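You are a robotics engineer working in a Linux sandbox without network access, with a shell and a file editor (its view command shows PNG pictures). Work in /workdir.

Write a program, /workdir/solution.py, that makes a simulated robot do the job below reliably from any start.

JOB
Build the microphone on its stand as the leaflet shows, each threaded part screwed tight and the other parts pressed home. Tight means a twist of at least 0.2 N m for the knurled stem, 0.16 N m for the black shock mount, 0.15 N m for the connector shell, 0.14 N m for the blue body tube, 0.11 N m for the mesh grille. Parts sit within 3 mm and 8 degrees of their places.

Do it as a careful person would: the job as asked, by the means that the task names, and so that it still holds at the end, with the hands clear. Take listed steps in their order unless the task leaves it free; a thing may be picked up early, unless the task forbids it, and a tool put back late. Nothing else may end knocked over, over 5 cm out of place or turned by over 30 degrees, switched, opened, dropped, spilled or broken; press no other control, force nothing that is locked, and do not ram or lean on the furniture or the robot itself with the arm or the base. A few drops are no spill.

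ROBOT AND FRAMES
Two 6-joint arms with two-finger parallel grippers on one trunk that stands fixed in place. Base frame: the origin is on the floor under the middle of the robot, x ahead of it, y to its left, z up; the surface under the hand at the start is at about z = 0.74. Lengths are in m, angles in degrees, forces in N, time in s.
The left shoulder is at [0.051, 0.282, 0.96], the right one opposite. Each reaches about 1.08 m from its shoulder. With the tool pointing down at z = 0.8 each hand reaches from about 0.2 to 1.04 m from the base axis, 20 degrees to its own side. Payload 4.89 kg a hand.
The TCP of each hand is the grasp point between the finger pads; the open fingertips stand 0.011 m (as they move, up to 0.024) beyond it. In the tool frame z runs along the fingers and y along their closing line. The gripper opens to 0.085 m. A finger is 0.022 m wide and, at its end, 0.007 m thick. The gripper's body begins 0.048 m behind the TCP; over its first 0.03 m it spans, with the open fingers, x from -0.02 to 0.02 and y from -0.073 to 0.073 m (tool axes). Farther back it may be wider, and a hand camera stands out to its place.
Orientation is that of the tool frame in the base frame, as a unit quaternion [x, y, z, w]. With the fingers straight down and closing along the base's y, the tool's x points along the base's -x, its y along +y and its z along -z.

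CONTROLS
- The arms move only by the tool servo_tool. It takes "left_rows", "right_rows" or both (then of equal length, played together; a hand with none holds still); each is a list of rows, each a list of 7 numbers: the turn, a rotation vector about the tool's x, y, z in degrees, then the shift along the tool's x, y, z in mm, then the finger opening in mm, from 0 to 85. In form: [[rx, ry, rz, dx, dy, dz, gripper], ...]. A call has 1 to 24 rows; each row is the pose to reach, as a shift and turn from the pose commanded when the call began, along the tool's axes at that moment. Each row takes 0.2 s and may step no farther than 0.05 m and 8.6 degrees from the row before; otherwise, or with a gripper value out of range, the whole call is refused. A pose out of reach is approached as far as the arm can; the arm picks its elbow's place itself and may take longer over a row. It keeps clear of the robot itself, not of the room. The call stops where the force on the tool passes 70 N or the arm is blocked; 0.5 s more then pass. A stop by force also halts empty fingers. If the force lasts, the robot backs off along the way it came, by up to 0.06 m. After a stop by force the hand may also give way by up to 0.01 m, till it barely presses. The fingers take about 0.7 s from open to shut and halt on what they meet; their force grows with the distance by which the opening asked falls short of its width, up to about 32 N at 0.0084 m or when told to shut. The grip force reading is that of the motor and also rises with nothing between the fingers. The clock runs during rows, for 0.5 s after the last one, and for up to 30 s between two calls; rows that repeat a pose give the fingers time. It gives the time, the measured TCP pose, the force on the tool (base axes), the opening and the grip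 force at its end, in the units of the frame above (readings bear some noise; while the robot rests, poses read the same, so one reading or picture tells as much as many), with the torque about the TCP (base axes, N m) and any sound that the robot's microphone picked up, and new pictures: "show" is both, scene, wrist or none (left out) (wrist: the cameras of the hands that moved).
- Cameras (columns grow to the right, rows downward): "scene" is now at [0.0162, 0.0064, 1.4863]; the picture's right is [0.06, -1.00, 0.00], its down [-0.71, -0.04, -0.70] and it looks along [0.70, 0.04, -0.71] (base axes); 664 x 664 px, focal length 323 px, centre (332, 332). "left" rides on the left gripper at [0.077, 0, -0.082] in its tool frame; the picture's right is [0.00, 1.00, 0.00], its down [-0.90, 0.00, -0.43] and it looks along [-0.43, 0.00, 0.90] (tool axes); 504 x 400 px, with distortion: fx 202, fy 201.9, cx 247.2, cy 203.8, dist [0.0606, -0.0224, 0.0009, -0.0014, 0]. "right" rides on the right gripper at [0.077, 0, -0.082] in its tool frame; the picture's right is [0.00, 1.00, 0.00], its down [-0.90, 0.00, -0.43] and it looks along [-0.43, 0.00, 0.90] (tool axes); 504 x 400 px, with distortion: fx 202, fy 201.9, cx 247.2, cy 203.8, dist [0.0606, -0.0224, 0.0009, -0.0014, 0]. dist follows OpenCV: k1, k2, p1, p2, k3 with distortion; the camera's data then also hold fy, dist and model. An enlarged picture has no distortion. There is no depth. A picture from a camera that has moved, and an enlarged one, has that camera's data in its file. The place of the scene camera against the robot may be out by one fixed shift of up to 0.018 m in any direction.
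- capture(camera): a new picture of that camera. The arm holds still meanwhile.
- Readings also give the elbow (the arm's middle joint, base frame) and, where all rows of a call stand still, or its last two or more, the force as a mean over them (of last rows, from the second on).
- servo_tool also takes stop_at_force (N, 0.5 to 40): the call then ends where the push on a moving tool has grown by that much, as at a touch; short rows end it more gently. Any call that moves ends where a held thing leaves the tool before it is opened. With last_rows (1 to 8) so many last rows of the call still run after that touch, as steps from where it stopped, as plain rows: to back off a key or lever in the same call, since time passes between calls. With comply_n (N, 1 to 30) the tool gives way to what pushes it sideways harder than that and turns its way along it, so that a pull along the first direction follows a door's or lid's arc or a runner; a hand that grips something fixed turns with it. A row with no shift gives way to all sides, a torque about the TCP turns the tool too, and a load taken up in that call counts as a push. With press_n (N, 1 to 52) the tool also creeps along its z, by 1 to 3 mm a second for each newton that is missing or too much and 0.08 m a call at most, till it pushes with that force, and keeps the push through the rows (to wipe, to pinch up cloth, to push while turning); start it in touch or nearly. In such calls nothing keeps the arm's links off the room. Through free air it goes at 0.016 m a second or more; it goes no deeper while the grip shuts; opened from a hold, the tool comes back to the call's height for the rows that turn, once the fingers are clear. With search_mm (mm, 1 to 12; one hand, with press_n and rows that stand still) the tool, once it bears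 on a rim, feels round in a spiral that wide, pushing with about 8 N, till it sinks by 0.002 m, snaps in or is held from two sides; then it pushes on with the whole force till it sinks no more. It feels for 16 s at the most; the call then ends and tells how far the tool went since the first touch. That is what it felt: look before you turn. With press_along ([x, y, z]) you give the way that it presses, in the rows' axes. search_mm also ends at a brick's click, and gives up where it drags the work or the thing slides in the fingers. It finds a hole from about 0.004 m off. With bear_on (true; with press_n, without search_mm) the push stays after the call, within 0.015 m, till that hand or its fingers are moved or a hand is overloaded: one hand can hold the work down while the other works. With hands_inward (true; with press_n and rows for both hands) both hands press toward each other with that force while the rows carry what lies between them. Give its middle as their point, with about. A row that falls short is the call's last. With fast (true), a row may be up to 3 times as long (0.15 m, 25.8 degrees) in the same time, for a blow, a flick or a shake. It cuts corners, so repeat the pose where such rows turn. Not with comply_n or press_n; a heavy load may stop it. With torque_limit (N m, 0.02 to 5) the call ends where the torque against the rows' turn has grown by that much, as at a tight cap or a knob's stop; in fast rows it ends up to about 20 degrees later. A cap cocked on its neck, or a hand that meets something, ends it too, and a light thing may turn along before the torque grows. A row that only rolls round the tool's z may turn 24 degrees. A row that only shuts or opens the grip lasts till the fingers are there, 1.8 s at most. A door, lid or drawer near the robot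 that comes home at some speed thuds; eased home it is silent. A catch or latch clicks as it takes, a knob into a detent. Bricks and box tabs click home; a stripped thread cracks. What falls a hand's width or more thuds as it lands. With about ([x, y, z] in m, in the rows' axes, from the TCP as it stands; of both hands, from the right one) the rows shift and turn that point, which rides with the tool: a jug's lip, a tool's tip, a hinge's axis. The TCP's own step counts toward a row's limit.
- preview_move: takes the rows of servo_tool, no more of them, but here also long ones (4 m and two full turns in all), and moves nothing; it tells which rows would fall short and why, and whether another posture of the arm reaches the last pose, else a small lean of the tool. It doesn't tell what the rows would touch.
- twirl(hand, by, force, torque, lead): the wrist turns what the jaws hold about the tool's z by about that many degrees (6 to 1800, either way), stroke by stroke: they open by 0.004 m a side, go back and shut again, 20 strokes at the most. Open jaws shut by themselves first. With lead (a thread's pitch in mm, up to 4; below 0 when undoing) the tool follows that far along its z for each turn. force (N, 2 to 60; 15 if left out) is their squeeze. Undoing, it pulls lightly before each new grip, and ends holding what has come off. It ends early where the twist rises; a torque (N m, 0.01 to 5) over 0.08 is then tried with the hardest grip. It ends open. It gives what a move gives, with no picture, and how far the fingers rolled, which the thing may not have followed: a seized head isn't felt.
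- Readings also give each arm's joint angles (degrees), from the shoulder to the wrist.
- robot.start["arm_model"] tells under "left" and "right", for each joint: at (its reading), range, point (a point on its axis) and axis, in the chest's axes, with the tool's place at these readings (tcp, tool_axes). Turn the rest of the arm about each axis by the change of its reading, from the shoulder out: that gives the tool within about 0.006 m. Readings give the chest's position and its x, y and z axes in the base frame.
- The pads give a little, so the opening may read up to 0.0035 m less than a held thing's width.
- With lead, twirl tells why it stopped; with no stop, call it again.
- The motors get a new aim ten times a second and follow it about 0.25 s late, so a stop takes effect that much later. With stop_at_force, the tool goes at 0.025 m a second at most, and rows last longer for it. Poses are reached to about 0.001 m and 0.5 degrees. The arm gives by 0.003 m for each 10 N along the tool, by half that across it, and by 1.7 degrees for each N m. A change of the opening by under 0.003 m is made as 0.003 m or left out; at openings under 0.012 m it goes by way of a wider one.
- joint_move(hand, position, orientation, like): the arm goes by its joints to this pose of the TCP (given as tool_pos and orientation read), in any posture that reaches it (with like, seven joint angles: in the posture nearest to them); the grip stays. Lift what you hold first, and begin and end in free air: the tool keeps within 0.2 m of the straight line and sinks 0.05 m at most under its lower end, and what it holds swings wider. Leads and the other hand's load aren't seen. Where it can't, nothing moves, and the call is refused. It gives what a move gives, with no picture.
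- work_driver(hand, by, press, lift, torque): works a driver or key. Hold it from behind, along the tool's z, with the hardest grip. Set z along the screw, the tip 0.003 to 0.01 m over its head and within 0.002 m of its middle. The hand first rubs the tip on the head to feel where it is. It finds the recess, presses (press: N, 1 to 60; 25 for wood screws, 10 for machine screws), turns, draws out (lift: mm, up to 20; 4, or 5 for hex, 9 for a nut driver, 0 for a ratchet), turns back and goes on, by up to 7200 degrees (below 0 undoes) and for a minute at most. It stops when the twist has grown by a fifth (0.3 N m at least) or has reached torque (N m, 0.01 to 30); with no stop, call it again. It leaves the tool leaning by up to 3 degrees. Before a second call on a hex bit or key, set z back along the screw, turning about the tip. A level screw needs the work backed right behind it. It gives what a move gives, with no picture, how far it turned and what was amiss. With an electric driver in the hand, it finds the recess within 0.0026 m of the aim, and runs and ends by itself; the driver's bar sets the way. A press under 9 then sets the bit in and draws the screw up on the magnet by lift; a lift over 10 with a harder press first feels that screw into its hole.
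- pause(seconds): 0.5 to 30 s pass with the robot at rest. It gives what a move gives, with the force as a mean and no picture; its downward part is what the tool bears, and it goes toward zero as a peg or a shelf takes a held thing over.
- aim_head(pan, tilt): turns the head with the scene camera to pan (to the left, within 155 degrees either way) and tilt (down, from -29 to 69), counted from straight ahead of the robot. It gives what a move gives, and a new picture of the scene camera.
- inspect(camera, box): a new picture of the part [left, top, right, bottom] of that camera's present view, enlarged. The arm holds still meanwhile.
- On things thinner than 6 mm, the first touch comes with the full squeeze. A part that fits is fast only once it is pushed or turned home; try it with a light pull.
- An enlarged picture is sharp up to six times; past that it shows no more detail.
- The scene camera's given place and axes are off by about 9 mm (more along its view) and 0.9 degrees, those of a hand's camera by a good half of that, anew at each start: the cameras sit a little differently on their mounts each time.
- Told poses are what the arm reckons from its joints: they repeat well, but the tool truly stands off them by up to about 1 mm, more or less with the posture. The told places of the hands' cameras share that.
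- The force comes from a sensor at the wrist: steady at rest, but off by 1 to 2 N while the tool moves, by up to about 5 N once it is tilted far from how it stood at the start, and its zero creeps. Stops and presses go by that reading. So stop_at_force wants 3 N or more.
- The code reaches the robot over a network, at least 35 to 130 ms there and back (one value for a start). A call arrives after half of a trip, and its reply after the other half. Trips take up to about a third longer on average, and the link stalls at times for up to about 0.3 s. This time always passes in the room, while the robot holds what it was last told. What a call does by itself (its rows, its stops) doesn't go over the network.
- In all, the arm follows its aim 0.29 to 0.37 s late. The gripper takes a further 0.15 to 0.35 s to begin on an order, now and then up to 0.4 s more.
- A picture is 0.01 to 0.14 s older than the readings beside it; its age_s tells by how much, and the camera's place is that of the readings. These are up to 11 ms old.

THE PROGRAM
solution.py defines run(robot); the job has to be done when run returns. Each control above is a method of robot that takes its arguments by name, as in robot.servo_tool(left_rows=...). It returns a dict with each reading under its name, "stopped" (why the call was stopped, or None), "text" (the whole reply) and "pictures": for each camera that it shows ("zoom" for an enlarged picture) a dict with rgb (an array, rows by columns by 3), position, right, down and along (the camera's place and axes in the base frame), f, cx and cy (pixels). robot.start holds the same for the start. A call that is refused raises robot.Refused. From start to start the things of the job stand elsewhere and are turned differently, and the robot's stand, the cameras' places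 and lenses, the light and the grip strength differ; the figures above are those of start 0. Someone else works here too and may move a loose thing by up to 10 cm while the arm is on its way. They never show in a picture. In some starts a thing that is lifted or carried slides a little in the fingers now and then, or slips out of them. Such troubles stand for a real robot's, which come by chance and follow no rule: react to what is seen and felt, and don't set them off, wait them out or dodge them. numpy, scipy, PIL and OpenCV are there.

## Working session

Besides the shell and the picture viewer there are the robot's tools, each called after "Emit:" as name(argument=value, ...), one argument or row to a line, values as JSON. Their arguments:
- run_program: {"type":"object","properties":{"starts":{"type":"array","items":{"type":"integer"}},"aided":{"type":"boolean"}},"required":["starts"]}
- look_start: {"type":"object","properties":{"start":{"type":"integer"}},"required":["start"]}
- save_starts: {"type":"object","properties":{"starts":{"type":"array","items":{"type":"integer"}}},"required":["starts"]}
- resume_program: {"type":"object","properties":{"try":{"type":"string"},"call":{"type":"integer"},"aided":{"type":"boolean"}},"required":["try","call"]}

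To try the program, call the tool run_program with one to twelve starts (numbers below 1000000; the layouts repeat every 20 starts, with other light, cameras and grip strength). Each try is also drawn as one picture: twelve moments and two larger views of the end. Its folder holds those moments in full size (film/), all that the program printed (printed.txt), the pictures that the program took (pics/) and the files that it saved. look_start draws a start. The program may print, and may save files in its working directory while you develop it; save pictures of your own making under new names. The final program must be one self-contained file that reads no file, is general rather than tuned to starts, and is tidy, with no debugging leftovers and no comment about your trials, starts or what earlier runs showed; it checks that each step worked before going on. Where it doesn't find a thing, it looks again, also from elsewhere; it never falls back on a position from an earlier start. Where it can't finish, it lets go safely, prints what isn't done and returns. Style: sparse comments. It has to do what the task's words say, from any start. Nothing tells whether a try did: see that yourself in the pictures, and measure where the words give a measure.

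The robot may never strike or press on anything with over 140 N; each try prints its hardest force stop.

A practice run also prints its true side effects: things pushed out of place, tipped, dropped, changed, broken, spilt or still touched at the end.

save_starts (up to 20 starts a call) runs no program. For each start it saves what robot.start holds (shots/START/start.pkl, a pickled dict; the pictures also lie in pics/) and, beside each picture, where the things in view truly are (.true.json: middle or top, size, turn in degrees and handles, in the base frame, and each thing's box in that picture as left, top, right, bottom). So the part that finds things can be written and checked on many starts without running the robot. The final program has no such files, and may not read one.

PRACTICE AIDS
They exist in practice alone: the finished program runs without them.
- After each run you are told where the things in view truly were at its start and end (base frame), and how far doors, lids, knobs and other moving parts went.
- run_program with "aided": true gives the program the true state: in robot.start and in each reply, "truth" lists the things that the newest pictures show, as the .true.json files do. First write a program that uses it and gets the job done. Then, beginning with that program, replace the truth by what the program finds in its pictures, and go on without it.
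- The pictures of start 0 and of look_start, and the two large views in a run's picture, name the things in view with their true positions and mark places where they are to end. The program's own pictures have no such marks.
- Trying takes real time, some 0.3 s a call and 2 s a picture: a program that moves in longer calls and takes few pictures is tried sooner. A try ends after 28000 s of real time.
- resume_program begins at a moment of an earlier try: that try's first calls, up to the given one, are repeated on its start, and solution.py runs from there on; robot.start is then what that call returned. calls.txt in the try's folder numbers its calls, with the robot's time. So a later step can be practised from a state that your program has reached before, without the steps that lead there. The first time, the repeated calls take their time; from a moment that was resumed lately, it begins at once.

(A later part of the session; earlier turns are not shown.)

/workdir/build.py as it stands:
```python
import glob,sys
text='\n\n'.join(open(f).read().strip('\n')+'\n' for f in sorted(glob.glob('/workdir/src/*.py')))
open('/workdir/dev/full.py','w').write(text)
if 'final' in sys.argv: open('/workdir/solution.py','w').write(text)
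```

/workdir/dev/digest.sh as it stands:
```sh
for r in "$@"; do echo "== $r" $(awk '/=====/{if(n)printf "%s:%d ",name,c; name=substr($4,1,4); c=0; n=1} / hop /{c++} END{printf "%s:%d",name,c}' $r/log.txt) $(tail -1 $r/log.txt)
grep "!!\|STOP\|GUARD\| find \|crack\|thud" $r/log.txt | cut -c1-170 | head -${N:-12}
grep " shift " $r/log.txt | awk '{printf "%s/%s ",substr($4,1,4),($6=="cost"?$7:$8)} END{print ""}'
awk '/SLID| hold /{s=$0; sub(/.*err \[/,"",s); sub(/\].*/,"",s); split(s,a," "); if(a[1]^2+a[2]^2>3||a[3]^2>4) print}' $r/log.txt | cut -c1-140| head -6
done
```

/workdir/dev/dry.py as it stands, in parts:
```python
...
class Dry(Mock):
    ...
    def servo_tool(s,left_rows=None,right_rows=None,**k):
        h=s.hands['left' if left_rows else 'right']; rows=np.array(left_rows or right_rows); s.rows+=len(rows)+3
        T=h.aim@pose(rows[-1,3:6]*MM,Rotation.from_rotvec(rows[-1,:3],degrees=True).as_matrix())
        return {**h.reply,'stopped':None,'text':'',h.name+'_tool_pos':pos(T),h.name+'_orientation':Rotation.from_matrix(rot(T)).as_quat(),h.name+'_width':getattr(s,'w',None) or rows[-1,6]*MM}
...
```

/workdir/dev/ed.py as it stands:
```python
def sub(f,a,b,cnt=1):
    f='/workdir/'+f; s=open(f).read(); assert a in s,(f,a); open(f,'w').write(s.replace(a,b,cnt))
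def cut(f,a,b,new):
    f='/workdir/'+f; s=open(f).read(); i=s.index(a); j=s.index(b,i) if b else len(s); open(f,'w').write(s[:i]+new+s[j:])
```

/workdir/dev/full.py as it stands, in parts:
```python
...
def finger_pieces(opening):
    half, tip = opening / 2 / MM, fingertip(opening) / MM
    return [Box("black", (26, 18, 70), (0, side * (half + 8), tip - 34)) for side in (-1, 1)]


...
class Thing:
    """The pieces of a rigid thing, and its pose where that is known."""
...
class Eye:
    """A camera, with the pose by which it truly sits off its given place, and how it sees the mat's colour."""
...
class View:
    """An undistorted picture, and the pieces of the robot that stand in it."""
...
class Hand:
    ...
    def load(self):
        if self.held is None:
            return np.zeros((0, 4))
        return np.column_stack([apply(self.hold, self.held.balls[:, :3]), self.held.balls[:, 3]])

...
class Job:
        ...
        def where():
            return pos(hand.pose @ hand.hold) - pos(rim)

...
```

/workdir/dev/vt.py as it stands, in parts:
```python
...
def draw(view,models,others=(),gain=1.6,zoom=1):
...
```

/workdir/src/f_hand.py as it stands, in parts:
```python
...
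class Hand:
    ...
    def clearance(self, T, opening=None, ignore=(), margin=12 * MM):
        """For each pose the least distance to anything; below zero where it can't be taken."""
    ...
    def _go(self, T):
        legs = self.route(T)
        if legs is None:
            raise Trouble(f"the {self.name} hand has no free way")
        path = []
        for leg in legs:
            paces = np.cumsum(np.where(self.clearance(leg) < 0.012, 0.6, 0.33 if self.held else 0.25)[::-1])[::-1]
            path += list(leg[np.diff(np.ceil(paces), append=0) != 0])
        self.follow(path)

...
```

```bash
cd /workdir/dev; python - <<'EOF'
from ed import *
sub('src/f_hand.py','np.where(self.clearance(leg) < 0.012, 0.6,','np.where(self.clearance(leg) < 0.018, 0.6,')
EOF
cd ..; python build.py
```

```text
(no output)
```

Emit:
run_program(
  starts=[325,328,329,330,318,319,342,338],
  aided=true,
)

```text
start 325: the simulator could not run this start; take another

start 328: the program ran to its end; ended at 2977 s after 1250 calls; force stops 0; side effects: none; picture: runs/062_start328/film.png
truly, at the start (base frame, m): heavy round stand foot middle [0.394, -0.16, 0.772], turned 72.0 degrees; red rubber damper middle [0.505, 0.17, 0.757], turned -179.0 degrees; knurled stem middle [0.553, -0.149, 0.765], turned 129.0 degrees; black shock mount middle [0.375, 0.19, 0.767], turned 71.0 degrees; connector shell middle [0.359, 0.006, 0.774], turned 94.0 degrees; copper output transformer middle [0.55, 0.12, 0.764], turned -179.0 degrees; green circuit board middle [0.462, -0.297, 0.757], turned -152.0 degrees; blue body tube middle [0.574, -0.498, 0.776], turned -167.0 degrees; cream capsule deck middle [0.335, -0.384, 0.766], turned 143.0 degrees; gold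 microphone capsule middle [0.602, -0.407, 0.758], turned -20.0 degrees; mesh grille middle [0.523, -0.422, 0.777], turned -152.0 degrees; pop screen middle [0.355, -0.472, 0.878], turned -87.0 degrees; microphone leaflet middle [0.69, -0.153, 0.885], turned -87.0 degrees; microphone work board middle [0.528, -0.162, 0.754], turned -87.0 degrees
truly, at the end (base frame, m): heavy round stand foot middle [0.394, -0.16, 0.772], turned 72.0 degrees; red rubber damper middle [0.394, -0.16, 0.777], turned 134.0 degrees; black shock mount middle [0.394, -0.16, 0.826], turned 48.0 degrees; connector shell middle [0.394, -0.16, 0.847], turned 105.0 degrees; green circuit board middle [0.394, -0.16, 0.902], turned -109.0 degrees; blue body tube middle [0.394, -0.16, 0.897], turned 150.0 degrees; mesh grille middle [0.394, -0.16, 0.969], turned 127.0 degrees; pop screen middle [0.453, -0.179, 0.898], turned -108.0 degrees
damper: the damper is not where it was
grille: the grille has moved
left: [] 1250 calls

start 329: the simulator could not run this start; take another

start 330: the program ran to its end; ended at 2590 s after 1078 calls; force stops 0; side effects: none; picture: runs/062_start330/film.png
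truly, at the start (base frame, m): heavy round stand foot middle [0.494, -0.014, 0.772], turned 109.0 degrees; red rubber damper middle [0.602, 0.216, 0.757], turned 61.0 degrees; knurled stem middle [0.647, -0.09, 0.765], turned -68.0 degrees; black shock mount middle [0.503, 0.3, 0.767], turned -176.0 degrees; connector shell middle [0.659, 0.132, 0.774], turned 68.0 degrees; copper output transformer middle [0.406, 0.224, 0.764], turned 85.0 degrees; green circuit board middle [0.416, -0.168, 0.757], turned -143.0 degrees; blue body tube middle [0.649, -0.38, 0.776], turned -27.0 degrees; cream capsule deck middle [0.523, -0.376, 0.766], turned 148.0 degrees; gold microphone capsule middle [0.547, -0.189, 0.758], turned -146.0 degrees; mesh grille middle [0.614, -0.169, 0.777], turned 85.0 degrees; pop screen middle [0.471, -0.316, 0.878], turned -89.0 degrees; microphone work board middle [0.657, -0.013, 0.754], turned -89.0 degrees; microphone leaflet middle [0.819, -0.011, 0.885], turned -89.0 degrees
truly, at the end (base frame, m): heavy round stand foot middle [0.494, -0.014, 0.772], turned 109.0 degrees; red rubber damper middle [0.494, -0.014, 0.777], turned 49.0 degrees; knurled stem middle [0.494, -0.014, 0.801], turned 104.0 degrees; black shock mount middle [0.494, -0.014, 0.826], turned -136.0 degrees; connector shell middle [0.494, -0.014, 0.847], turned 53.0 degrees; blue body tube middle [0.494, -0.014, 0.897], turned -58.0 degrees; gold microphone capsule middle [0.494, -0.014, 0.976], turned -71.0 degrees; mesh grille middle [0.494, -0.014, 0.969], turned -16.0 degrees; pop screen middle [0.553, 0.005, 0.898], turned -71.0 degrees
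left: [] 1078 calls

start 318: the program ran to its end; ended at 2550 s after 1068 calls; force stops 0; side effects: none; picture: runs/062_start318/film.png
truly, at the start (base frame, m): heavy round stand foot middle [0.584, -0.002, 0.772], turned -90.0 degrees; red rubber damper middle [0.401, -0.035, 0.757], turned 9.0 degrees; knurled stem middle [0.562, 0.279, 0.765], turned -149.0 degrees; black shock mount middle [0.478, 0.254, 0.767], turned -167.0 degrees; connector shell middle [0.496, 0.352, 0.774], turned 5.0 degrees; copper output transformer middle [0.61, 0.348, 0.764], turned 25.0 degrees; green circuit board middle [0.425, -0.35, 0.757], turned -72.0 degrees; blue body tube middle [0.578, -0.161, 0.776], turned 96.0 degrees; cream capsule deck middle [0.719, -0.333, 0.766], turned -37.0 degrees; gold microphone capsule middle [0.58, -0.308, 0.758], turned 107.0 degrees; mesh grille middle [0.632, -0.365, 0.777], turned -175.0 degrees; pop screen middle [0.467, -0.301, 0.878], turned -90.0 degrees; microphone leaflet middle [0.82, -0.003, 0.885], turned -90.0 degrees; microphone work board middle [0.659, -0.002, 0.754], turned -90.0 degrees
truly, at the end (base frame, m): heavy round stand foot middle [0.584, -0.002, 0.772], turned -90.0 degrees; red rubber damper middle [0.584, -0.002, 0.777], turned 24.0 degrees; knurled stem middle [0.584, -0.002, 0.801], turned 14.0 degrees; black shock mount middle [0.584, -0.002, 0.826], turned -173.0 degrees; connector shell middle [0.584, -0.002, 0.847], turned 2.0 degrees; blue body tube middle [0.584, -0.002, 0.897], turned -164.0 degrees; mesh grille middle [0.584, -0.002, 0.969], turned 23.0 degrees; pop screen middle [0.522, -0.001, 0.898], turned -90.0 degrees
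left: [] 1068 calls

start 319: the program ran to its end; ended at 2491 s after 1008 calls; force stops 0; side effects: none; picture: runs/062_start319/film.png
truly, at the start (base frame, m): heavy round stand foot middle [0.607, 0.07, 0.772], turned -174.0 degrees; red rubber damper middle [0.47, -0.059, 0.757], turned 39.0 degrees; knurled stem middle [0.401, 0.108, 0.765], turned -140.0 degrees; black shock mount middle [0.463, 0.297, 0.767], turned -166.0 degrees; connector shell middle [0.626, 0.272, 0.774], turned 73.0 degrees; copper output transformer middle [0.457, 0.055, 0.764], turned 0.0 degrees; green circuit board middle [0.448, -0.402, 0.757], turned 61.0 degrees; blue body tube middle [0.519, -0.361, 0.776], turned 19.0 degrees; cream capsule deck middle [0.518, -0.128, 0.766], turned -15.0 degrees; gold microphone capsule middle [0.681, -0.29, 0.758], turned -152.0 degrees; mesh grille middle [0.421, -0.202, 0.777], turned -4.0 degrees; pop screen middle [0.458, -0.31, 0.878], turned -90.0 degrees; microphone leaflet middle [0.81, -0.01, 0.885], turned -90.0 degrees; microphone work board middle [0.648, -0.01, 0.754], turned -90.0 degrees
truly, at the end (base frame, m): heavy round stand foot middle [0.607, 0.07, 0.772], turned -174.0 degrees; red rubber damper middle [0.607, 0.071, 0.777], turned 44.0 degrees; black shock mount middle [0.607, 0.07, 0.826], turned -121.0 degrees; connector shell middle [0.607, 0.07, 0.847], turned 62.0 degrees; copper output transformer middle [0.607, 0.07, 0.873], turned 5.0 degrees; blue body tube middle [0.607, 0.07, 0.897], turned -135.0 degrees; mesh grille middle [0.607, 0.07, 0.969], turned -115.0 degrees; pop screen middle [0.6, 0.132, 0.898], turned -174.0 degrees
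left: [] 1008 calls

start 342: the program ran to its end; ended at 2434 s after 752 calls; force stops 0; side effects: studio mic circuit on the floor; picture: runs/062_start342/film.png
truly, at the start (base frame, m): heavy round stand foot middle [0.486, 0.003, 0.772], turned 83.0 degrees; red rubber damper middle [0.62, 0.165, 0.757], turned -49.0 degrees; knurled stem middle [0.64, 0.092, 0.765], turned 95.0 degrees; black shock mount middle [0.498, 0.2, 0.767], turned 173.0 degrees; connector shell middle [0.677, 0.339, 0.774], turned 88.0 degrees; copper output transformer middle [0.655, 0.044, 0.764], turned 173.0 degrees; green circuit board middle [0.332, -0.357, 0.749], turned 91.0 degrees; blue body tube middle [0.421, -0.373, 0.776], turned 156.0 degrees; cream capsule deck middle [0.633, -0.185, 0.766], turned -54.0 degrees; gold microphone capsule middle [0.575, -0.356, 0.758], turned -1.0 degrees; mesh grille middle [0.64, -0.353, 0.777], turned 155.0 degrees; pop screen middle [0.428, -0.277, 0.878], turned -94.0 degrees; microphone work board middle [0.638, 0.009, 0.754], turned -94.0 degrees; microphone leaflet middle [0.799, -0.002, 0.885], turned -94.0 degrees
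truly, at the end (base frame, m): heavy round stand foot middle [0.486, 0.003, 0.772], turned 83.0 degrees; red rubber damper middle [0.485, 0.003, 0.777], turned -56.0 degrees; knurled stem middle [0.486, 0.003, 0.801], turned 60.0 degrees; black shock mount middle [0.486, 0.003, 0.826], turned -125.0 degrees; connector shell middle [0.486, 0.003, 0.847], turned 24.0 degrees; copper output transformer middle [0.486, 0.003, 0.873], turned -98.0 degrees; green circuit board middle [0.251, -0.376, 0.005], turned 68.0 degrees; blue body tube middle [0.548, -0.146, 0.795], turned 125.0 degrees; cream capsule deck middle [0.633, -0.185, 0.766], turned -54.0 degrees; mesh grille middle [0.638, -0.356, 0.777], turned -119.0 degrees; pop screen middle [0.428, -0.277, 0.878], turned -94.0 degrees; microphone work board middle [0.638, 0.009, 0.754], turned -94.0 degrees; microphone leaflet middle [0.799, -0.002, 0.885], turned -94.0 degrees
damper: the fingers did not get hold of the circuit board
circuit board: the circuit board is not where it was
circuit board: the circuit board is not where it was
circuit board: the circuit board is not where it was
circuit board: the circuit board is not where it was
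left: ['circuit board', 'tube', 'deck', 'capsule', 'grille', 'pop screen'] 752 calls

start 338: the program ran to its end; ended at 2571 s after 1064 calls; force stops 0; side effects: none; picture: runs/062_start338/film.png
truly, at the start (base frame, m): heavy round stand foot middle [0.584, -0.002, 0.772], turned -90.0 degrees; red rubber damper middle [0.401, -0.035, 0.757], turned 9.0 degrees; knurled stem middle [0.562, 0.279, 0.765], turned -149.0 degrees; black shock mount middle [0.478, 0.254, 0.767], turned -167.0 degrees; connector shell middle [0.496, 0.352, 0.774], turned 5.0 degrees; copper output transformer middle [0.61, 0.348, 0.764], turned 25.0 degrees; green circuit board middle [0.424, -0.35, 0.757], turned -72.0 degrees; blue body tube middle [0.578, -0.161, 0.776], turned 96.0 degrees; cream capsule deck middle [0.719, -0.334, 0.766], turned -37.0 degrees; gold microphone capsule middle [0.58, -0.308, 0.758], turned 107.0 degrees; mesh grille middle [0.632, -0.365, 0.777], turned -175.0 degrees; pop screen middle [0.467, -0.301, 0.878], turned -90.0 degrees; microphone work board middle [0.659, -0.002, 0.754], turned -90.0 degrees; microphone leaflet middle [0.82, -0.003, 0.885], turned -90.0 degrees
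truly, at the end (base frame, m): heavy round stand foot middle [0.584, -0.002, 0.772], turned -90.0 degrees; red rubber damper middle [0.584, -0.002, 0.777], turned -7.0 degrees; knurled stem middle [0.584, -0.002, 0.801], turned 58.0 degrees; black shock mount middle [0.584, -0.002, 0.826], turned -174.0 degrees; connector shell middle [0.584, -0.002, 0.847], turned 1.0 degrees; blue body tube middle [0.584, -0.002, 0.897], turned -163.0 degrees; mesh grille middle [0.584, -0.002, 0.969], turned -45.0 degrees; pop screen middle [0.522, -0.001, 0.898], turned -91.0 degrees
left: [] 1064 calls
```

```bash
cd /workdir/runs; sh ../dev/digest.sh 062*; head -14 062_start342/log.txt | cut -c1-200; ls 062_start342/pics | sed -n 1,60p | tr '\n' ' '; ls 062_start325 062_start329; tail -3 062_start325/log.txt 062_start329/log.txt; free -m
```

```text
== 062_start318 damp:1 stem:1 moun:1 shel:1 tran:1 circ:1 tube:1 deck:1 caps:2 gril:1 pop:1 1068 2550 end cpu 237
  62   157   find grille 1 1.09 err [ 0.34 -1.18  0.25] tilt 90/91 at [ 0.63 -0.37]
damp/1.8 stem/3.1 circ/6.3 circ/3.9 tube/4.4 caps/4.5 gril/3.8 
 858  2044   SLID 0.43/0.51 [-0.   0.   1.6] 0.0 err [-0.1  -1.14 -2.1 ] tilt 0/0 yaw -0.3
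 874  2072   hold 0.78/0.79 err [-0.5  -1.21 -2.1 ] tilt 0/0 yaw -0.3
 910  2161   SLID 0.27/0.38 [-5.94  0.    7.03] 0.0 err [ 0.6  -0.79 -7.89] tilt 0/1
== 062_start319 damp:1 stem:1 moun:1 shel:1 tran:1 circ:1 tube:1 deck:1 caps:1 gril:1 pop:1 1008 2491 end cpu 239
  10     6   find foot 6 0.75 err [-9.26 -8.9 ] yaw 1.1 at [0.6  0.06]
  58   122   find grille 6 0.67 err [ 0.64 -0.62  0.25] tilt 90/91 at [ 0.42 -0.2 ]
  61   156   find grille 1 0.87 err [-0.08 -0.22  0.25] tilt 90/91 at [ 0.42 -0.2 ]
stem/3.1 tube/2.5 circ/4.3 caps/4.5 gril/2.7 
 750  1836   SLID 0.30/0.30 [-0.61  0.   -0.51] 0.0 err [ 0.61 -0.24  2.21] tilt 0/1 yaw -0.0
== 062_start325 :0 34 63 calibrated left [ 0.89 3.02 -2.95] [-0.46 -0.09 -0.08] m[0.75 0.75 0.6 0.48 0.71 0.71] err [-0.73 -0.61] yaw 0.5 mat [ 94.44 115.07 130.75]

== 062_start328 damp:1 stem:1 moun:2 shel:1 tran:2 circ:1 tube:1 deck:1 caps:1 gril:4 pop:1 1250 2977 end cpu 283
  57   134   find mount 6 0.75 err [0.99 1.78 0.2 ] tilt 0/0 at [0.38 0.19]
  72   198 !! in sight the damper is not where it was ['sight', 'lose']
1053  2495 !! in take the grille has moved ['take']
stem/3.1 circ/5.3 circ/4.1 tube/3.9 tube/2.4 deck/1.3 caps/6.0 caps/4.3 gril/3.9 gril/2.3 gril/2.3 gril/2.3 
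1025  2422   hold 0.31/0.38 err [-0.59 18.05  5.05] tilt 0/64
== 062_start329 :0

== 062_start330 damp:1 stem:2 moun:1 shel:1 tran:1 circ:1 tube:1 deck:1 caps:1 gril:1 pop:1 1078 2590 end cpu 207
  61   149   find tube 1 1.53 err [ 0.61 -0.73 -0.1 ] tilt 90/90 at [ 0.65 -0.38]
stem/4.0 stem/3.0 circ/4.1 tube/2.5 deck/1.3 caps/4.6 gril/3.0 
== 062_start338 damp:1 stem:1 moun:1 shel:1 tran:1 circ:1 tube:1 deck:1 caps:1 gril:1 pop:1 1064 2571 end cpu 233
  59   137   find mount 6 0.86 err [-0.44 -0.34  0.2 ] tilt 0/0 at [0.48 0.25]
  59   137   find grille 6 0.41 err [-170.55  610.58    0.25] tilt 90/91 at [0.46 0.25]
  62   172   find grille 1 1.19 err [-1.35 -0.39  0.25] tilt 90/91 at [ 0.63 -0.37]
damp/1.8 stem/3.1 circ/6.4 circ/3.9 tube/4.4 caps/4.5 gril/3.8 
 905  2179   SLID 0.31/0.44 [-12.19   0.    10.37] 0.0 err [ -0.53  -0.78 -16.71] tilt 0/1
== 062_start342 damp:1 stem:1 moun:1 shel:1 tran:1 circ:0 752 2433 end cpu 813
  59   135   find circuit board 6 0.63 err [-2.12 -1.58 -4.01] tilt 92/76 yaw -6.4 at [ 0.33 -0.36]
  59   135   find grille 6 0.88 err [-1.29 -0.48  0.25] tilt 90/91 at [ 0.64 -0.35]
  59   135   find capsule 6 0.54 err [-138.47   71.8     8.71] tilt 75/95 yaw -29.7 at [ 0.44 -0.28]
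  62   169   find capsule 1 1.42 err [-0.73  0.09  0.37] tilt 95/95 yaw 7.0 at [ 0.57 -0.36]
  76   218 !! in fail the fingers did not get hold of the circuit board ['fail']
 529  1298 !! in sight the circuit board is not where it was ['sight', 'lose']
 607  1731   find circuit board 1 0.44 err [105.98 213.79 771.5 ] tilt 0/92 yaw 18.3 at [ 0.36 -0.16]
 628  1784 !! in sight the circuit board is not where it was ['sight', 'lose']
 641  1827   find circuit board 1 0.49 err [151.37 156.89 771.5 ] tilt 0/92 yaw 45.3 at [ 0.4  -0.22]
 674  2039 !! in sight the circuit board is not where it was ['sight', 'lose']
 731  2380   find circuit board 1 0.48 err [149.45 242.34 771.5 ] tilt 0/92 yaw 29.6 at [ 0.4  -0.13]
 752  2433 !! in sight the circuit board is not where it was ['sight', 'lose']
circ/5.9 tube/2.7 stem/3.1 
  76   218 !! in fail the fingers did not get hold of the circuit board ['fail']
  35    66 calibrated left [-0.96 -0.59 -7.2 ] [-0.31  0.33  0.01] m[0.73 0.77 0.54 0.57 0.8  0.78] err [-0.64 -0.33] yaw 0.2 mat [ 94.31 119.97 134.95]
  59   135 calibrated right [  1.81   0.21 -21.74] [ 0.03 -0.12 -0.1 ] m[0.76 0.74 0.7  0.67 0.78 0.85] err [-0.81 -0.49] yaw 0.1 mat [ 85.81 113.36 133.46]
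  59   135   find circuit board 6 0.63 err [-2.12 -1.58 -4.01] tilt 92/76 yaw -6.4 at [ 0.33 -0.36]
  59   135   find grille 6 0.88 err [-1.29 -0.48  0.25] tilt 90/91 at [ 0.64 -0.35]
  59   135   find capsule 6 0.54 err [-138.47   71.8     8.71] tilt 75/95 yaw -29.7 at [ 0.44 -0.28]
  62   169   find capsule 1 1.42 err [-0.73  0.09  0.37] tilt 95/95 yaw 7.0 at [ 0.57 -0.36]
  62   169 surveyed; missing []
  62   169 ===== damper cpu 138
  69   195 sight right circuit board m[0.53 0.56] [0.48 0.48] err [-1.42  0.65  2.26] tilt 76/76 yaw -0.4
  69   195 shift circuit board right cost 5.9 lean 6->22 tilt 92 w30 to [ 0.55 -0.17]
  76   218 !! in fail the fingers did not get hold of the circuit board ['fail']
  86   227    tube err [ 4.35 -0.68  0.9 ] tilt 90/91
  86   227 surveyed; missing []
  93   255 sight right tube m[0.75 0.68] [1.47 1.47] err [-1.14 -0.25  0.9 ] tilt 90/91
000_left.json 000_left.png 000_right.json 000_right.png 000_scene.json 000_scene.png 004_scene.json 004_scene.png 005_scene.json 005_scene.png 006_zoom.json 006_zoom.png 007_zoom.json 007_zoom.png 008_zoom.json 008_zoom.png 009_zoom.json 009_zoom.png 010_zoom.json 010_zoom.png 011_zoom.json 011_zoom.png 015_zoom.json 015_zoom.png 020_zoom.json 020_zoom.png 027_zoom.json 027_zoom.png 032_zoom.json 032_zoom.png 036_zoom.json 036_zoom.png 042_zoom.json 042_zoom.png 044_zoom.json 044_zoom.png 050_zoom.json 050_zoom.png 056_zoom.json 056_zoom.png 060_zoom.json 060_zoom.png 066_zoom.json 066_zoom.png 069_zoom.json 069_zoom.png 074_zoom.json 074_zoom.png 077_zoom.json 077_zoom.png 081_zoom.json 081_zoom.png 085_zoom.json 085_zoom.png 090_zoom.json 090_zoom.png 103_scene.json 103_scene.png 104_zoom.json 104_zoom.png 062_start325:
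log.txt
o0034_cal.jpg
pics
printed.txt
solution.py

062_start329:
log.txt
pics
printed.txt
solution.py
               total        used        free      shared  buff/cache   available
Mem:            3987         494        3425          13         342        3492
Swap:              0           0           0tail: option used in invalid context -- 3
```

```bash
cd /workdir/runs; cat 062_start325/printed.txt 062_start329/printed.txt; dmesg 2>/dev/null | tail -5; sed -n 66,80p 062_start342/calls.txt; cat ../dev/mont.py; ls 062_start342/*.jpg | head -5; ls 062_start342/film
```

```text
66 190.4 s servo_tool
67 193.5 s servo_tool
68 194.7 s pause
69 195.0 s inspect
70 207.1 s servo_tool
71 209.1 s servo_tool
72 210.3 s pause
73 211.5 s servo_tool
74 214.8 s servo_tool
75 216.1 s pause
76 218.5 s servo_tool
77 220.5 s servo_tool
78 223.8 s servo_tool
79 227.4 s servo_tool
80 227.7 s capture
import sys,glob
from PIL import Image, ImageDraw
def mont(files,cols,out,size=None,gamma=1.0):
    ims=[Image.open(f).convert('RGB') for f in files]
    w,h=size or (max(i.width for i in ims),max(i.height for i in ims))
    rows=(len(ims)+cols-1)//cols
    W=Image.new('RGB',(cols*w,rows*h))
    for k,(im,f) in enumerate(zip(ims,files)):
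        if size:
            s=min(w/im.width,h/im.height); im=im.resize((int(im.width*s),int(im.height*s)),Image.LANCZOS)
        if gamma!=1: im=im.point([int(255*(i/255)**gamma) for i in range(256)]*3)
        ImageDraw.Draw(im).text((2,2),f.split('/')[-1],fill=(255,255,0))
        W.paste(im,((k%cols)*w,(k//cols)*h))
    W.save(out)
if __name__=='__main__':
    import argparse
    a=argparse.ArgumentParser(); a.add_argument('files',nargs='+'); a.add_argument('-c',type=int,default=3); a.add_argument('-o',default='/tmp/m.png'); a.add_argument('-s',type=int,nargs=2); a.add_argument('-g',type=float,default=1.0)
    a=a.parse_args(); mont(a.files,a.c,a.o,a.s,a.g)
062_start342/o0035_cal.jpg
062_start342/o0059_cal.jpg
062_start342/o0069_sightcircuitboard.jpg
062_start342/o0093_sighttube.jpg
062_start342/o0122_stack.jpg
00_0s.png
01_47s.png
02_93s.png
03_228s.png
04_378s.png
05_606s.png
06_889s.png
07_1102s.png
08_1305s.png
09_1748s.png
10_2047s.png
11_2434s.png
```

```bash
cd /workdir/runs; python - <<'EOF'
import cv2,numpy as np
a=cv2.imread('062_start342/o0069_sightcircuitboard.jpg')
b=np.hstack([cv2.imread('062_start342/pics/%s_zoom.png'%n) for n in ('085','090')])
print(a.shape,b.shape)
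b=cv2.resize(b,(a.shape[1],int(b.shape[0]*a.shape[1]/b.shape[1])))
cv2.imwrite('/tmp/m.png',np.vstack([a,b]))
EOF
```

```text
(396, 1008, 3) (396, 1008, 3)
```

View /tmp/m.png

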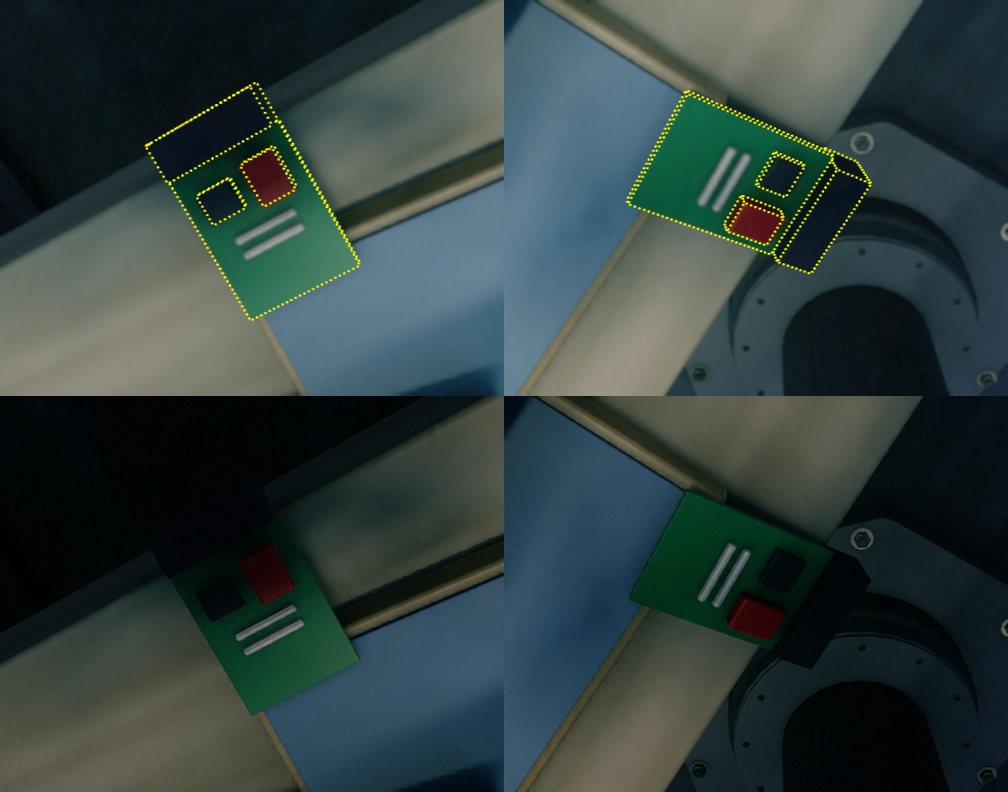

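```bash
cd /workdir; cp solution.py dev/stub_keep.py; cat > solution.py <<'EOF'
import sys; sys.path.insert(0,'/workdir/dev'); import wrap
from wrap import *
def run(robot):
    r=robot.capture(camera='right'); print(r['right_tool_pos'],r['right_orientation'],r['right_width'],r['right_force'],[ (t['name'],t.get('middle')) for t in r.get('truth',[]) if 'circ' in str(t.get('name'))]); print([t for t in r['truth'] if 'circ' in str(t)])
    robot.inspect(camera='right',box=[150,120,350,280])
    for w in (36,33,30,27,19):
        r=robot.servo_tool(right_rows=[[0,0,0,0,0,0,w]]); print(w,r['text'][:60],r['right_width'],r['right_force'],[l for l in r['text'].split('\n') if 'heard' in l])
        r=robot.inspect(camera='right',box=[150,120,350,280]); print([t for t in r['truth'] if 'circ' in str(t)])
EOF
```

```text
(no output)
```

Emit:
resume_program(
  try="062_start342",
  call=75,
  aided=true,
)

```text
start 342: the program crashed; ended at 216 s after 1 calls; force stops 0; side effects: none; picture: runs/063_start342/film.png
truly, at the start (base frame, m): heavy round stand foot middle [0.486, 0.003, 0.772], turned 83.0 degrees; red rubber damper middle [0.62, 0.165, 0.757], turned -49.0 degrees; knurled stem middle [0.64, 0.092, 0.765], turned 95.0 degrees; black shock mount middle [0.498, 0.2, 0.767], turned 173.0 degrees; connector shell middle [0.677, 0.339, 0.774], turned 88.0 degrees; copper output transformer middle [0.655, 0.044, 0.764], turned 173.0 degrees; green circuit board middle [0.332, -0.357, 0.749], turned 91.0 degrees; blue body tube middle [0.421, -0.373, 0.776], turned 156.0 degrees; cream capsule deck middle [0.633, -0.185, 0.766], turned -54.0 degrees; gold microphone capsule middle [0.575, -0.356, 0.758], turned -1.0 degrees; mesh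 grille middle [0.64, -0.353, 0.777], turned 155.0 degrees; pop screen middle [0.428, -0.277, 0.878], turned -94.0 degrees; microphone work board middle [0.638, 0.009, 0.754], turned -94.0 degrees; microphone leaflet middle [0.799, -0.002, 0.885], turned -94.0 degrees
truly, at the end (base frame, m): heavy round stand foot middle [0.486, 0.003, 0.772], turned 83.0 degrees; red rubber damper middle [0.62, 0.165, 0.757], turned -49.0 degrees; knurled stem middle [0.64, 0.092, 0.765], turned 95.0 degrees; black shock mount middle [0.498, 0.2, 0.767], turned 173.0 degrees; connector shell middle [0.677, 0.339, 0.774], turned 88.0 degrees; copper output transformer middle [0.655, 0.044, 0.764], turned 173.0 degrees; green circuit board middle [0.332, -0.357, 0.749], turned 91.0 degrees; blue body tube middle [0.421, -0.373, 0.776], turned 156.0 degrees; cream capsule deck middle [0.633, -0.185, 0.766], turned -54.0 degrees; gold microphone capsule middle [0.575, -0.356, 0.758], turned -1.0 degrees; mesh grille middle [0.64, -0.353, 0.777], turned 155.0 degrees; pop screen middle [0.428, -0.277, 0.878], turned -94.0 degrees
Traceback (most recent call last):
  File "solution.py", line 4, in run
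    r=robot.capture(camera='right'); print(r['right_tool_pos'],r['right_orientation'],r['right_width'],r['right_force'],[ (t['name'],t.get('middle')) for t in r.get('truth',[]) if 'circ' in str(t.get('name'))]); print([t for t in r['truth'] if 'circ' in str(t)])
                                           ~^^^^^^^^^^^^^^^^^^
KeyError: 'right_tool_pos'
```

```bash
cd /workdir; cat > solution.py <<'EOF'
def run(robot):
    r=robot.start; print(r['right_tool_pos'],r['right_orientation'],r['right_width'],r['right_force'])
    r=robot.inspect(camera='right',box=[150,120,350,280]); print([t for t in r['truth'] if 'circ' in str(t)])
    for w in (39,36,33,30,27,19):
        r=robot.servo_tool(right_rows=[[0,0,0,0,0,0,w]]); print(w,r['right_width'],r['right_force'],[l for l in r['text'].split('\n') if 'heard' in l])
        r=robot.inspect(camera='right',box=[150,120,350,280]); print([str(t)[:200] for t in r['truth'] if 'circ' in str(t)])
EOF
```

```text
(no output)
```

Emit:
resume_program(
  try="062_start342",
  call=75,
  aided=true,
)

```text
start 342: the program ran to its end; ended at 226 s after 13 calls; force stops 0; side effects: studio mic circuit is still touched; picture: runs/064_start342/film.png
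truly, at the start (base frame, m): heavy round stand foot middle [0.486, 0.003, 0.772], turned 83.0 degrees; red rubber damper middle [0.62, 0.165, 0.757], turned -49.0 degrees; knurled stem middle [0.64, 0.092, 0.765], turned 95.0 degrees; black shock mount middle [0.498, 0.2, 0.767], turned 173.0 degrees; connector shell middle [0.677, 0.339, 0.774], turned 88.0 degrees; copper output transformer middle [0.655, 0.044, 0.764], turned 173.0 degrees; green circuit board middle [0.332, -0.357, 0.749], turned 91.0 degrees; blue body tube middle [0.421, -0.373, 0.776], turned 156.0 degrees; cream capsule deck middle [0.633, -0.185, 0.766], turned -54.0 degrees; gold microphone capsule middle [0.575, -0.356, 0.758], turned -1.0 degrees; mesh grille middle [0.64, -0.353, 0.777], turned 155.0 degrees; pop screen middle [0.428, -0.277, 0.878], turned -94.0 degrees; microphone work board middle [0.638, 0.009, 0.754], turned -94.0 degrees; microphone leaflet middle [0.799, -0.002, 0.885], turned -94.0 degrees
truly, at the end (base frame, m): heavy round stand foot middle [0.486, 0.003, 0.772], turned 83.0 degrees; red rubber damper middle [0.62, 0.165, 0.757], turned -49.0 degrees; knurled stem middle [0.64, 0.095, 0.765], turned 87.0 degrees; black shock mount middle [0.498, 0.2, 0.767], turned 173.0 degrees; connector shell middle [0.677, 0.339, 0.774], turned 88.0 degrees; copper output transformer middle [0.655, 0.044, 0.764], turned 173.0 degrees; green circuit board middle [0.329, -0.355, 0.748], turned 89.0 degrees; blue body tube middle [0.415, -0.372, 0.775], turned 175.0 degrees; cream capsule deck middle [0.633, -0.185, 0.766], turned -54.0 degrees; gold microphone capsule middle [0.575, -0.356, 0.758], turned -1.0 degrees; mesh grille middle [0.638, -0.356, 0.777],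 turned -119.0 degrees; pop screen middle [0.428, -0.277, 0.878], turned -94.0 degrees
[0.3235, -0.3562, 0.7734] [-0.008, 0.999, -0.001, -0.052] 0.042 [0.2, -0.4, 0.3]
[{'name': 'green circuit board', 'centre': [0.332, -0.357, 0.749], 'size': [0.03, 0.011, 0.049], 'yaw': 91.0, 'tilt': 76, 'foot_top_z': [0.738, 0.761]}]
39 0.0392 [0.6, -0.5, 0.3] []
["{'name': 'green circuit board', 'centre': [0.332, -0.357, 0.749], 'size': [0.03, 0.011, 0.049], 'yaw': 91.0, 'tilt': 76, 'foot_top_z': [0.738, 0.761]}"]
36 0.036 [0.6, -0.1, 0.4] []
["{'name': 'green circuit board', 'centre': [0.332, -0.357, 0.749], 'size': [0.03, 0.011, 0.049], 'yaw': 91.0, 'tilt': 76, 'foot_top_z': [0.738, 0.761]}"]
33 0.0332 [0.3, -0.5, 0.2] []
["{'name': 'green circuit board', 'centre': [0.332, -0.357, 0.749], 'size': [0.03, 0.011, 0.049], 'yaw': 91.0, 'tilt': 76, 'foot_top_z': [0.738, 0.761]}"]
30 0.03 [0.4, -0.5, 0.6] []
["{'name': 'green circuit board', 'centre': [0.331, -0.357, 0.749], 'size': [0.03, 0.011, 0.049], 'yaw': 91.0, 'tilt': 76, 'foot_top_z': [0.738, 0.761]}"]
27 0.0369 [0.5, -0.4, 0.1] []
["{'name': 'green circuit board', 'centre': [0.329, -0.353, 0.748], 'size': [0.03, 0.011, 0.049], 'yaw': 90.0, 'tilt': 68, 'foot_top_z': [0.732, 0.765]}"]
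19 0.0264 [0.0, -0.6, 0.2] []
["{'name': 'green circuit board', 'centre': [0.329, -0.355, 0.748], 'size': [0.03, 0.011, 0.049], 'yaw': 89.0, 'tilt': 69, 'foot_top_z': [0.732, 0.764]}"]
```

```bash
cd /workdir/runs/064_start342; ls pics/*zoom.png; python ../../dev/mont.py $(ls pics/*zoom.png | sed -n '1p;4,7p') -c 3 -g 0.55 -o /tmp/m.png
```

```text
pics/100_zoom.png
pics/102_zoom.png
pics/104_zoom.png
pics/106_zoom.png
pics/108_zoom.png
pics/110_zoom.png
pics/112_zoom.png
```

View /tmp/m.png

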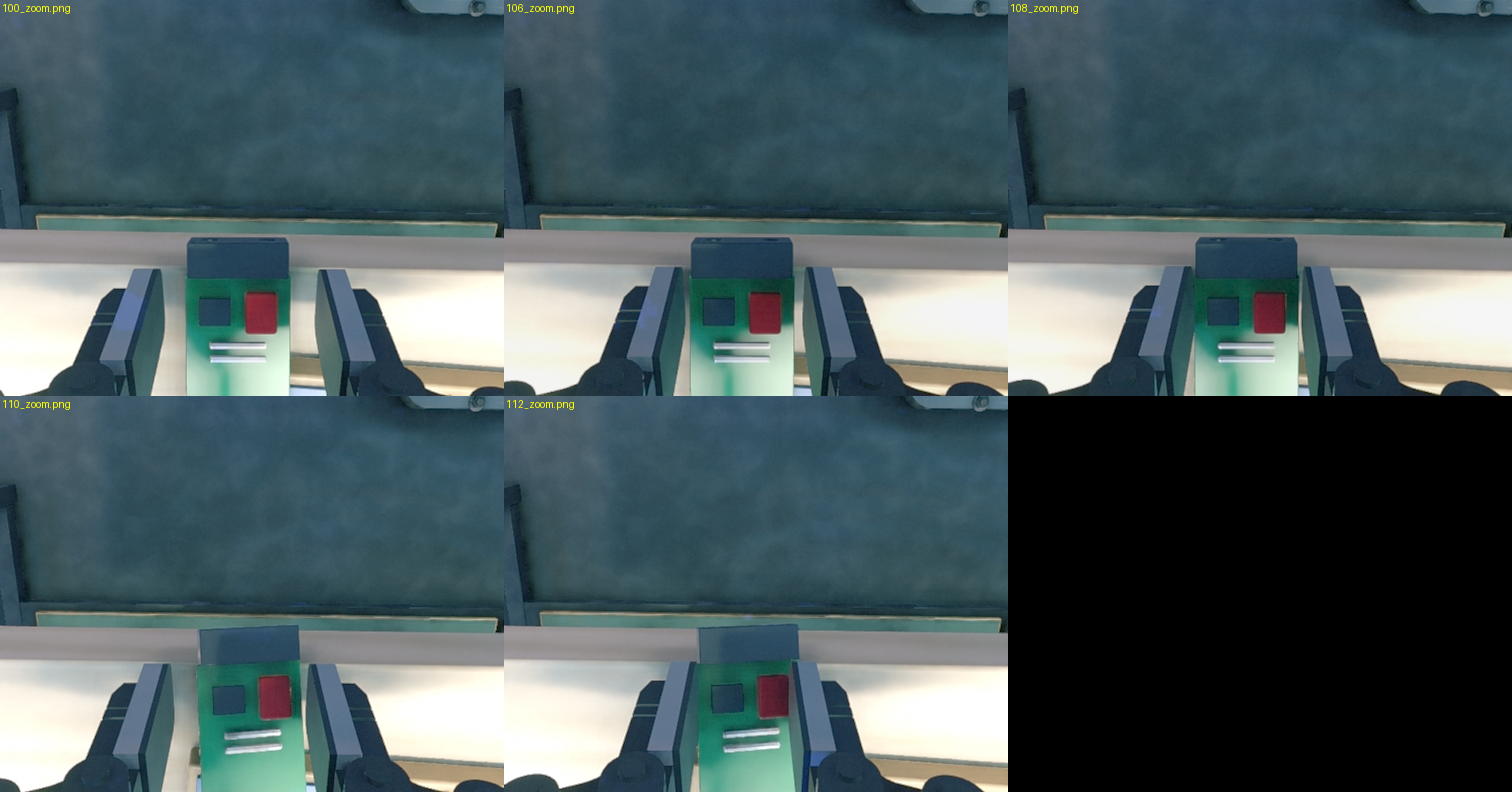

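```bash
cd /workdir/runs; awk '/===== grille/{p=1} p' 062_start328/log.txt | head -32 | cut -c1-170; for r in 318 338; do awk '/===== grille/{p=1} p' 062_start$r/log.txt | head -9 | cut -c1-170; done;  grep -H "grille" 06[01]*/log.txt 059*/log.txt -A2 | grep -A2 "shift grille" | cut -d/ -f1,2 | cut -c1-150 | head -50
```

```text
 979  2310 ===== grille cpu 221
 986  2325 sight right grille m[0.62 0.67] [1.01 1.03] err [0.34 0.29 0.25] tilt 90/90
 986  2325 shift grille right cost 3.9 lean 10->10 tilt 90 w50 to [ 0.56 -0.42]
 994  2351 took grille w49.2 f 29.2 marks 1545 err [0.3  0.23 0.45] tilt 90/91
 998  2359   hold 0.56/0.56 err [-0.34 -0.09  0.75] tilt 90/90
1012  2384 sight right grille m[0.61 0.67] [1.03 1.04] err [0.1  0.05 0.25] tilt 90/90
1012  2384 shift grille right cost 2.3 lean 40->50 tilt 0 w50 to [ 0.56 -0.44]
1020  2410 took grille w48.4 f 27.5 marks 471 err [0.4  0.04 0.24] tilt 90/90
1025  2422   hold 0.31/0.38 err [-0.59 18.05  5.05] tilt 0/64
1038  2450 stack right m[0.7  0.66] err [0.01 0.38] yaw 0.2
1045  2468 sight right grille m[0.33 0.46] [-0.26  0.28] err [-0.43 14.93  0.25] tilt 90/90
1045  2468 shift grille right cost 2.3 lean 40->50 tilt 0 w50 to [ 0.56 -0.44]
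1053  2495 !! in take the grille has moved ['take']
1063  2505 surveyed; missing []
1070  2530 sight right grille m[0.63 0.65] [-0.63  1.02] err [-0.23  0.38  0.25] tilt 90/90
1070  2530 shift grille right cost 2.3 lean 40->50 tilt 0 w50 to [ 0.56 -0.46]
1078  2558 took grille w48.4 f 27.8 marks 471 err [0.11 0.35 0.35] tilt 90/90
1083  2570   SLID 0.29/0.34 [0.77 0.   0.92] 0.0 err [ 0.25 -0.14 -0.37] tilt 0/2
1097  2599 stack right m[0.71 0.66] err [0.33 0.35] yaw 0.3
1104  2616 sight right grille m[0.71 0.67] [0.62 0.62] err [-0.1   0.66 -0.25] tilt 0/0
1112  2629 took grille w49.6 f 29.8 marks 1095 err [-0.08 -0.19 -0.05] tilt 0/0
1116  2639   hover m[0.74] [-0.14  0.01 -0.  ]
1118  2641   hold 0.51/0.51 err [-0.53 -0.06 -0.35] tilt 0/1
1126  2658   hop [ 0.08  0.34 -3.5 ] S [-0.5 -0.8 -1.4]
1128  2664   hop [-0.22  0.34 -3.4 ] S [-0.4 -0.6 -1.2]
1130  2671   hop [ 0.08  0.04 -3.4 ] S [-0.1 -0.9 -1.4]
1133  2680   hop [-0.42 -0.86 -6.5 ]  [-0.4 -0.5 -1.6]
1135  2681   SLID 0.79/0.80 [-0.   0.  -0.4] 0.0 err [ 0.01  0.39 -0.05] tilt 0/0
1153  2782  . servo {'torque_limit': 0.16}   z248.1 F [0.3, -1.9, -2.1] tz -0.01 j6 9.0 w49.2
1156  2787    yaws [('foot', 72.0), ('stem', 31.0), ('mount', 48.0), ('shell', 105.0), ('tube', 151.0), ('grille', -91.0)]
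1158  2795  . servo {'torque_limit': 0.16}   z248.1 F [1.2, -1.4, -2.0] tz -0.02 j6 9.1 w49.2
1161  2800    yaws [('foot', 72.0), ('stem', 31.0), ('mount', 48.0), ('shell', 105.0), ('tube', 151.0), ('grille', 173.0)]
 888  2100 ===== grille cpu 218
 896  2119 sight right grille m[0.63 0.64] [1.38 1.03] err [-0.44 -0.23  0.25] tilt 90/90
 896  2119 shift grille right cost 3.8 lean 52->40 tilt 0 w50 to [ 0.7 -0.3]
 905  2148 took grille w49.6 f 26.6 marks 471 err [-0.41 -0.55  0.34] tilt 90/91
 910  2161   SLID 0.27/0.38 [-5.94  0.    7.03] 0.0 err [ 0.6  -0.79 -7.89] tilt 0/1
 923  2192 stack right m[0.65 0.64] err [-0.05 -0.11] yaw -0.8
 930  2209 sight right grille m[0.71 0.71] [0.66 0.66] err [ 0.47 -0.17 -0.25] tilt 0/0
 938  2223 took grille w50.0 f 27.9 marks 1110 err [ 0.69 -0.32 -0.15] tilt 0/0
 943  2236   hover m[0.74] [ 0.16 -0.15 -0.  ]
 884  2120 ===== grille cpu 214
 892  2141 sight right grille m[0.67 0.75] [1.24 1.02] err [-0.5  -0.24  0.25] tilt 90/90
 892  2141 shift grille right cost 3.8 lean 42->50 tilt 0 w50 to [ 0.62 -0.26]
 900  2164 took grille w49.7 f 40.7 marks 471 err [-0.53 -0.11  0.27] tilt 90/91
 905  2179   SLID 0.31/0.44 [-12.19   0.    10.37] 0.0 err [ -0.53  -0.78 -16.71] tilt 0/1
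 919  2209 stack right m[0.68 0.58] err [-1.03 -0.7 ] yaw 0.2
 926  2225 sight right grille m[0.68 0.74] [1.02 0.82] err [-1.29 -0.19 -0.25] tilt 0/0
 934  2238 took grille w49.9 f 42.0 marks 1179 err [-1.31 -1.06 -0.05] tilt 0/0
 938  2249   hover m[0.74] [-0.74  0.14 -0.  ]
060_start312/log.txt: 919  1923 shift grille right cost 3.9 lean 10->10 tilt 90 w50 to [ 0.74 -0.38]
060_start312/log.txt: 927  1945 took grille w49.2 f 31.0 marks 1068 err [-0.2  -0.17  0.05] tilt 90
060_start312/log.txt- 931  1952   hold 0.62
--
060_start312/log.txt: 945  1974 shift grille right cost 2.3 lean 40->50 tilt 0 w50 to [ 0.74 -0.35]
060_start312/log.txt: 953  1992 took grille w48.5 f 32.1 marks 768 err [-0.24  0.95  0.35] tilt 90
060_start312/log.txt- 958  2003   SLID 0.56
--
060_start314/log.txt:  69   171 shift grille left cost 2.5 lean 40->50 tilt 0 w50 to [ 0.64 -0.09]
060_start314/log.txt:  77   197 took grille w50.0 f 37.9 marks 786 err [-0.74  0.22  0.44] tilt 90
060_start314/log.txt-  82   208   SLID 0.49
--
060_start316/log.txt:  68   170 shift grille right cost 2.6 lean 40->50 tilt 0 w50 to [ 0.64 -0.39]
060_start316/log.txt:  77   198 took grille w50.0 f 34.1 marks 792 err [0.35 0.04 0.34] tilt 90
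060_start316/log.txt-  82   209   SLID 0.56
--
060_start317/log.txt: 884  1863 shift grille left cost 3.9 lean 10->10 tilt 90 w50 to [ 0.51 -0.22]
060_start317/log.txt: 892  1885 took grille w49.3 f 32.3 marks 1689 err [0.11 0.79 0.65] tilt 90
060_start317/log.txt- 896  1891   hold 0.72
--
060_start317/log.txt: 913  1925 shift grille right cost 2.6 lean 30->60 tilt 0 w50 to [ 0.52 -0.28]
060_start317/log.txt: 922  1959 took grille w48.7 f 31.0 marks 1143 err [-0.24  0.02  0.25] tilt 90
060_start317/log.txt- 927  1970   hold 0.45
--
061_start320/log.txt: 961  2096 shift grille right cost 3.3 lean 30->60 tilt 0 w50 to [ 0.67 -0.18]
061_start320/log.txt: 969  2122 took grille w50.0 f 42.4 marks 1047 err [0.39 0.   0.35] tilt 90
061_start320/log.txt- 974  2134   hold 0.53
--
061_start321/log.txt: 891  1911 shift grille right cost 2.3 lean 40->50 tilt 0 w50 to [ 0.58 -0.3 ]
061_start321/log.txt: 899  1933 took grille w48.8 f 29.7 marks 471 err [0.63 0.03 0.37] tilt 90
061_start321/log.txt- 904  1944   SLID 0.52
--
061_start324/log.txt: 898  1881 shift grille right cost 4.3 lean 20->20 tilt 90 w50 to [ 0.81 -0.19]
061_start324/log.txt: 906  1902 took grille w49.2 f 25.6 marks 995 err [ 0.17 -0.42  0.15] tilt 90
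061_start324/log.txt- 910  1908   hold 0.70
--
061_start324/log.txt: 924  1932 shift grille right cost 2.4 lean 40->50 tilt 0 w50 to [ 0.86 -0.3 ]
061_start324/log.txt: 932  1958 took grille w48.3 f 24.3 marks 705 err [-0.27 -0.49  0.35] tilt 90
061_start324/log.txt- 937  1970   SLID 0.60
--
059_start310/log.txt: 885  1880 shift grille right cost 3.1 lean 30->60 tilt 0 w50 to [ 0.64 -0.09]
059_start310/log.txt: 895  1915 took grille w50.0 f 34.8 marks 1026 err [ 0.5  -0.21  0.29] tilt 90
059_start310/log.txt- 900  1926   SLID 0.43
--
059_start311/log.txt: 978  2154 shift grille right cost 4.4 lean 61->30 tilt 0 w50 to [ 0.57 -0.42]
059_start311/log.txt: 986  2175 took grille w49.6 f 30.9 marks 1002 err [-0.45 -0.29  0.19] tilt 90
059_start311/log.txt- 991  2185   hold 0.57
--
059_start313/log.txt: 823  1772 shift grille right cost 3.5 lean 60->30 tilt 0 w50 to [ 0.65 -0.18]
059_start313/log.txt: 833  1805 took grille w49.3 f 38.9 marks 1047 err [-0.69 -0.04 -0.75] tilt 90
```

```bash
cd /workdir/dev; cat > v_hold.py <<'EOF'
import pickle,sys
from mock import *
from vt import draw
import full
rows=[]
for a in sys.argv[1:]:
    r,n=a.split(':'); H=pickle.load(open(f'/workdir/runs/{r}/holds.pkl','rb')); k=[i for i,h in enumerate(H) if h['n']==int(n)][0]
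    ims=[]
    for h,key in ((H[k-1],'hold'),(H[k],'before'),(H[k],'hold')):
        p=dict(h['pic'],rgb=cv2.imdecode(h['pic']['png'],1)); e=Eye(); e.fix,e.mat=h['fix'],h['mat']
        v=View(p,e,[(pc,h['tool']) for pc in finger_pieces(h['width'])]); th=Thing(h['name']); th.T=h['tool']@h[key]
        ims.append(draw(v,[th])[...,::-1])
    rows.append(np.hstack(ims))
cv2.imwrite('/tmp/m.png',np.vstack(rows))
EOF
python v_hold.py 062_start328:1025 062_start338:905 062_start318:910
```

```text
(no output)
```

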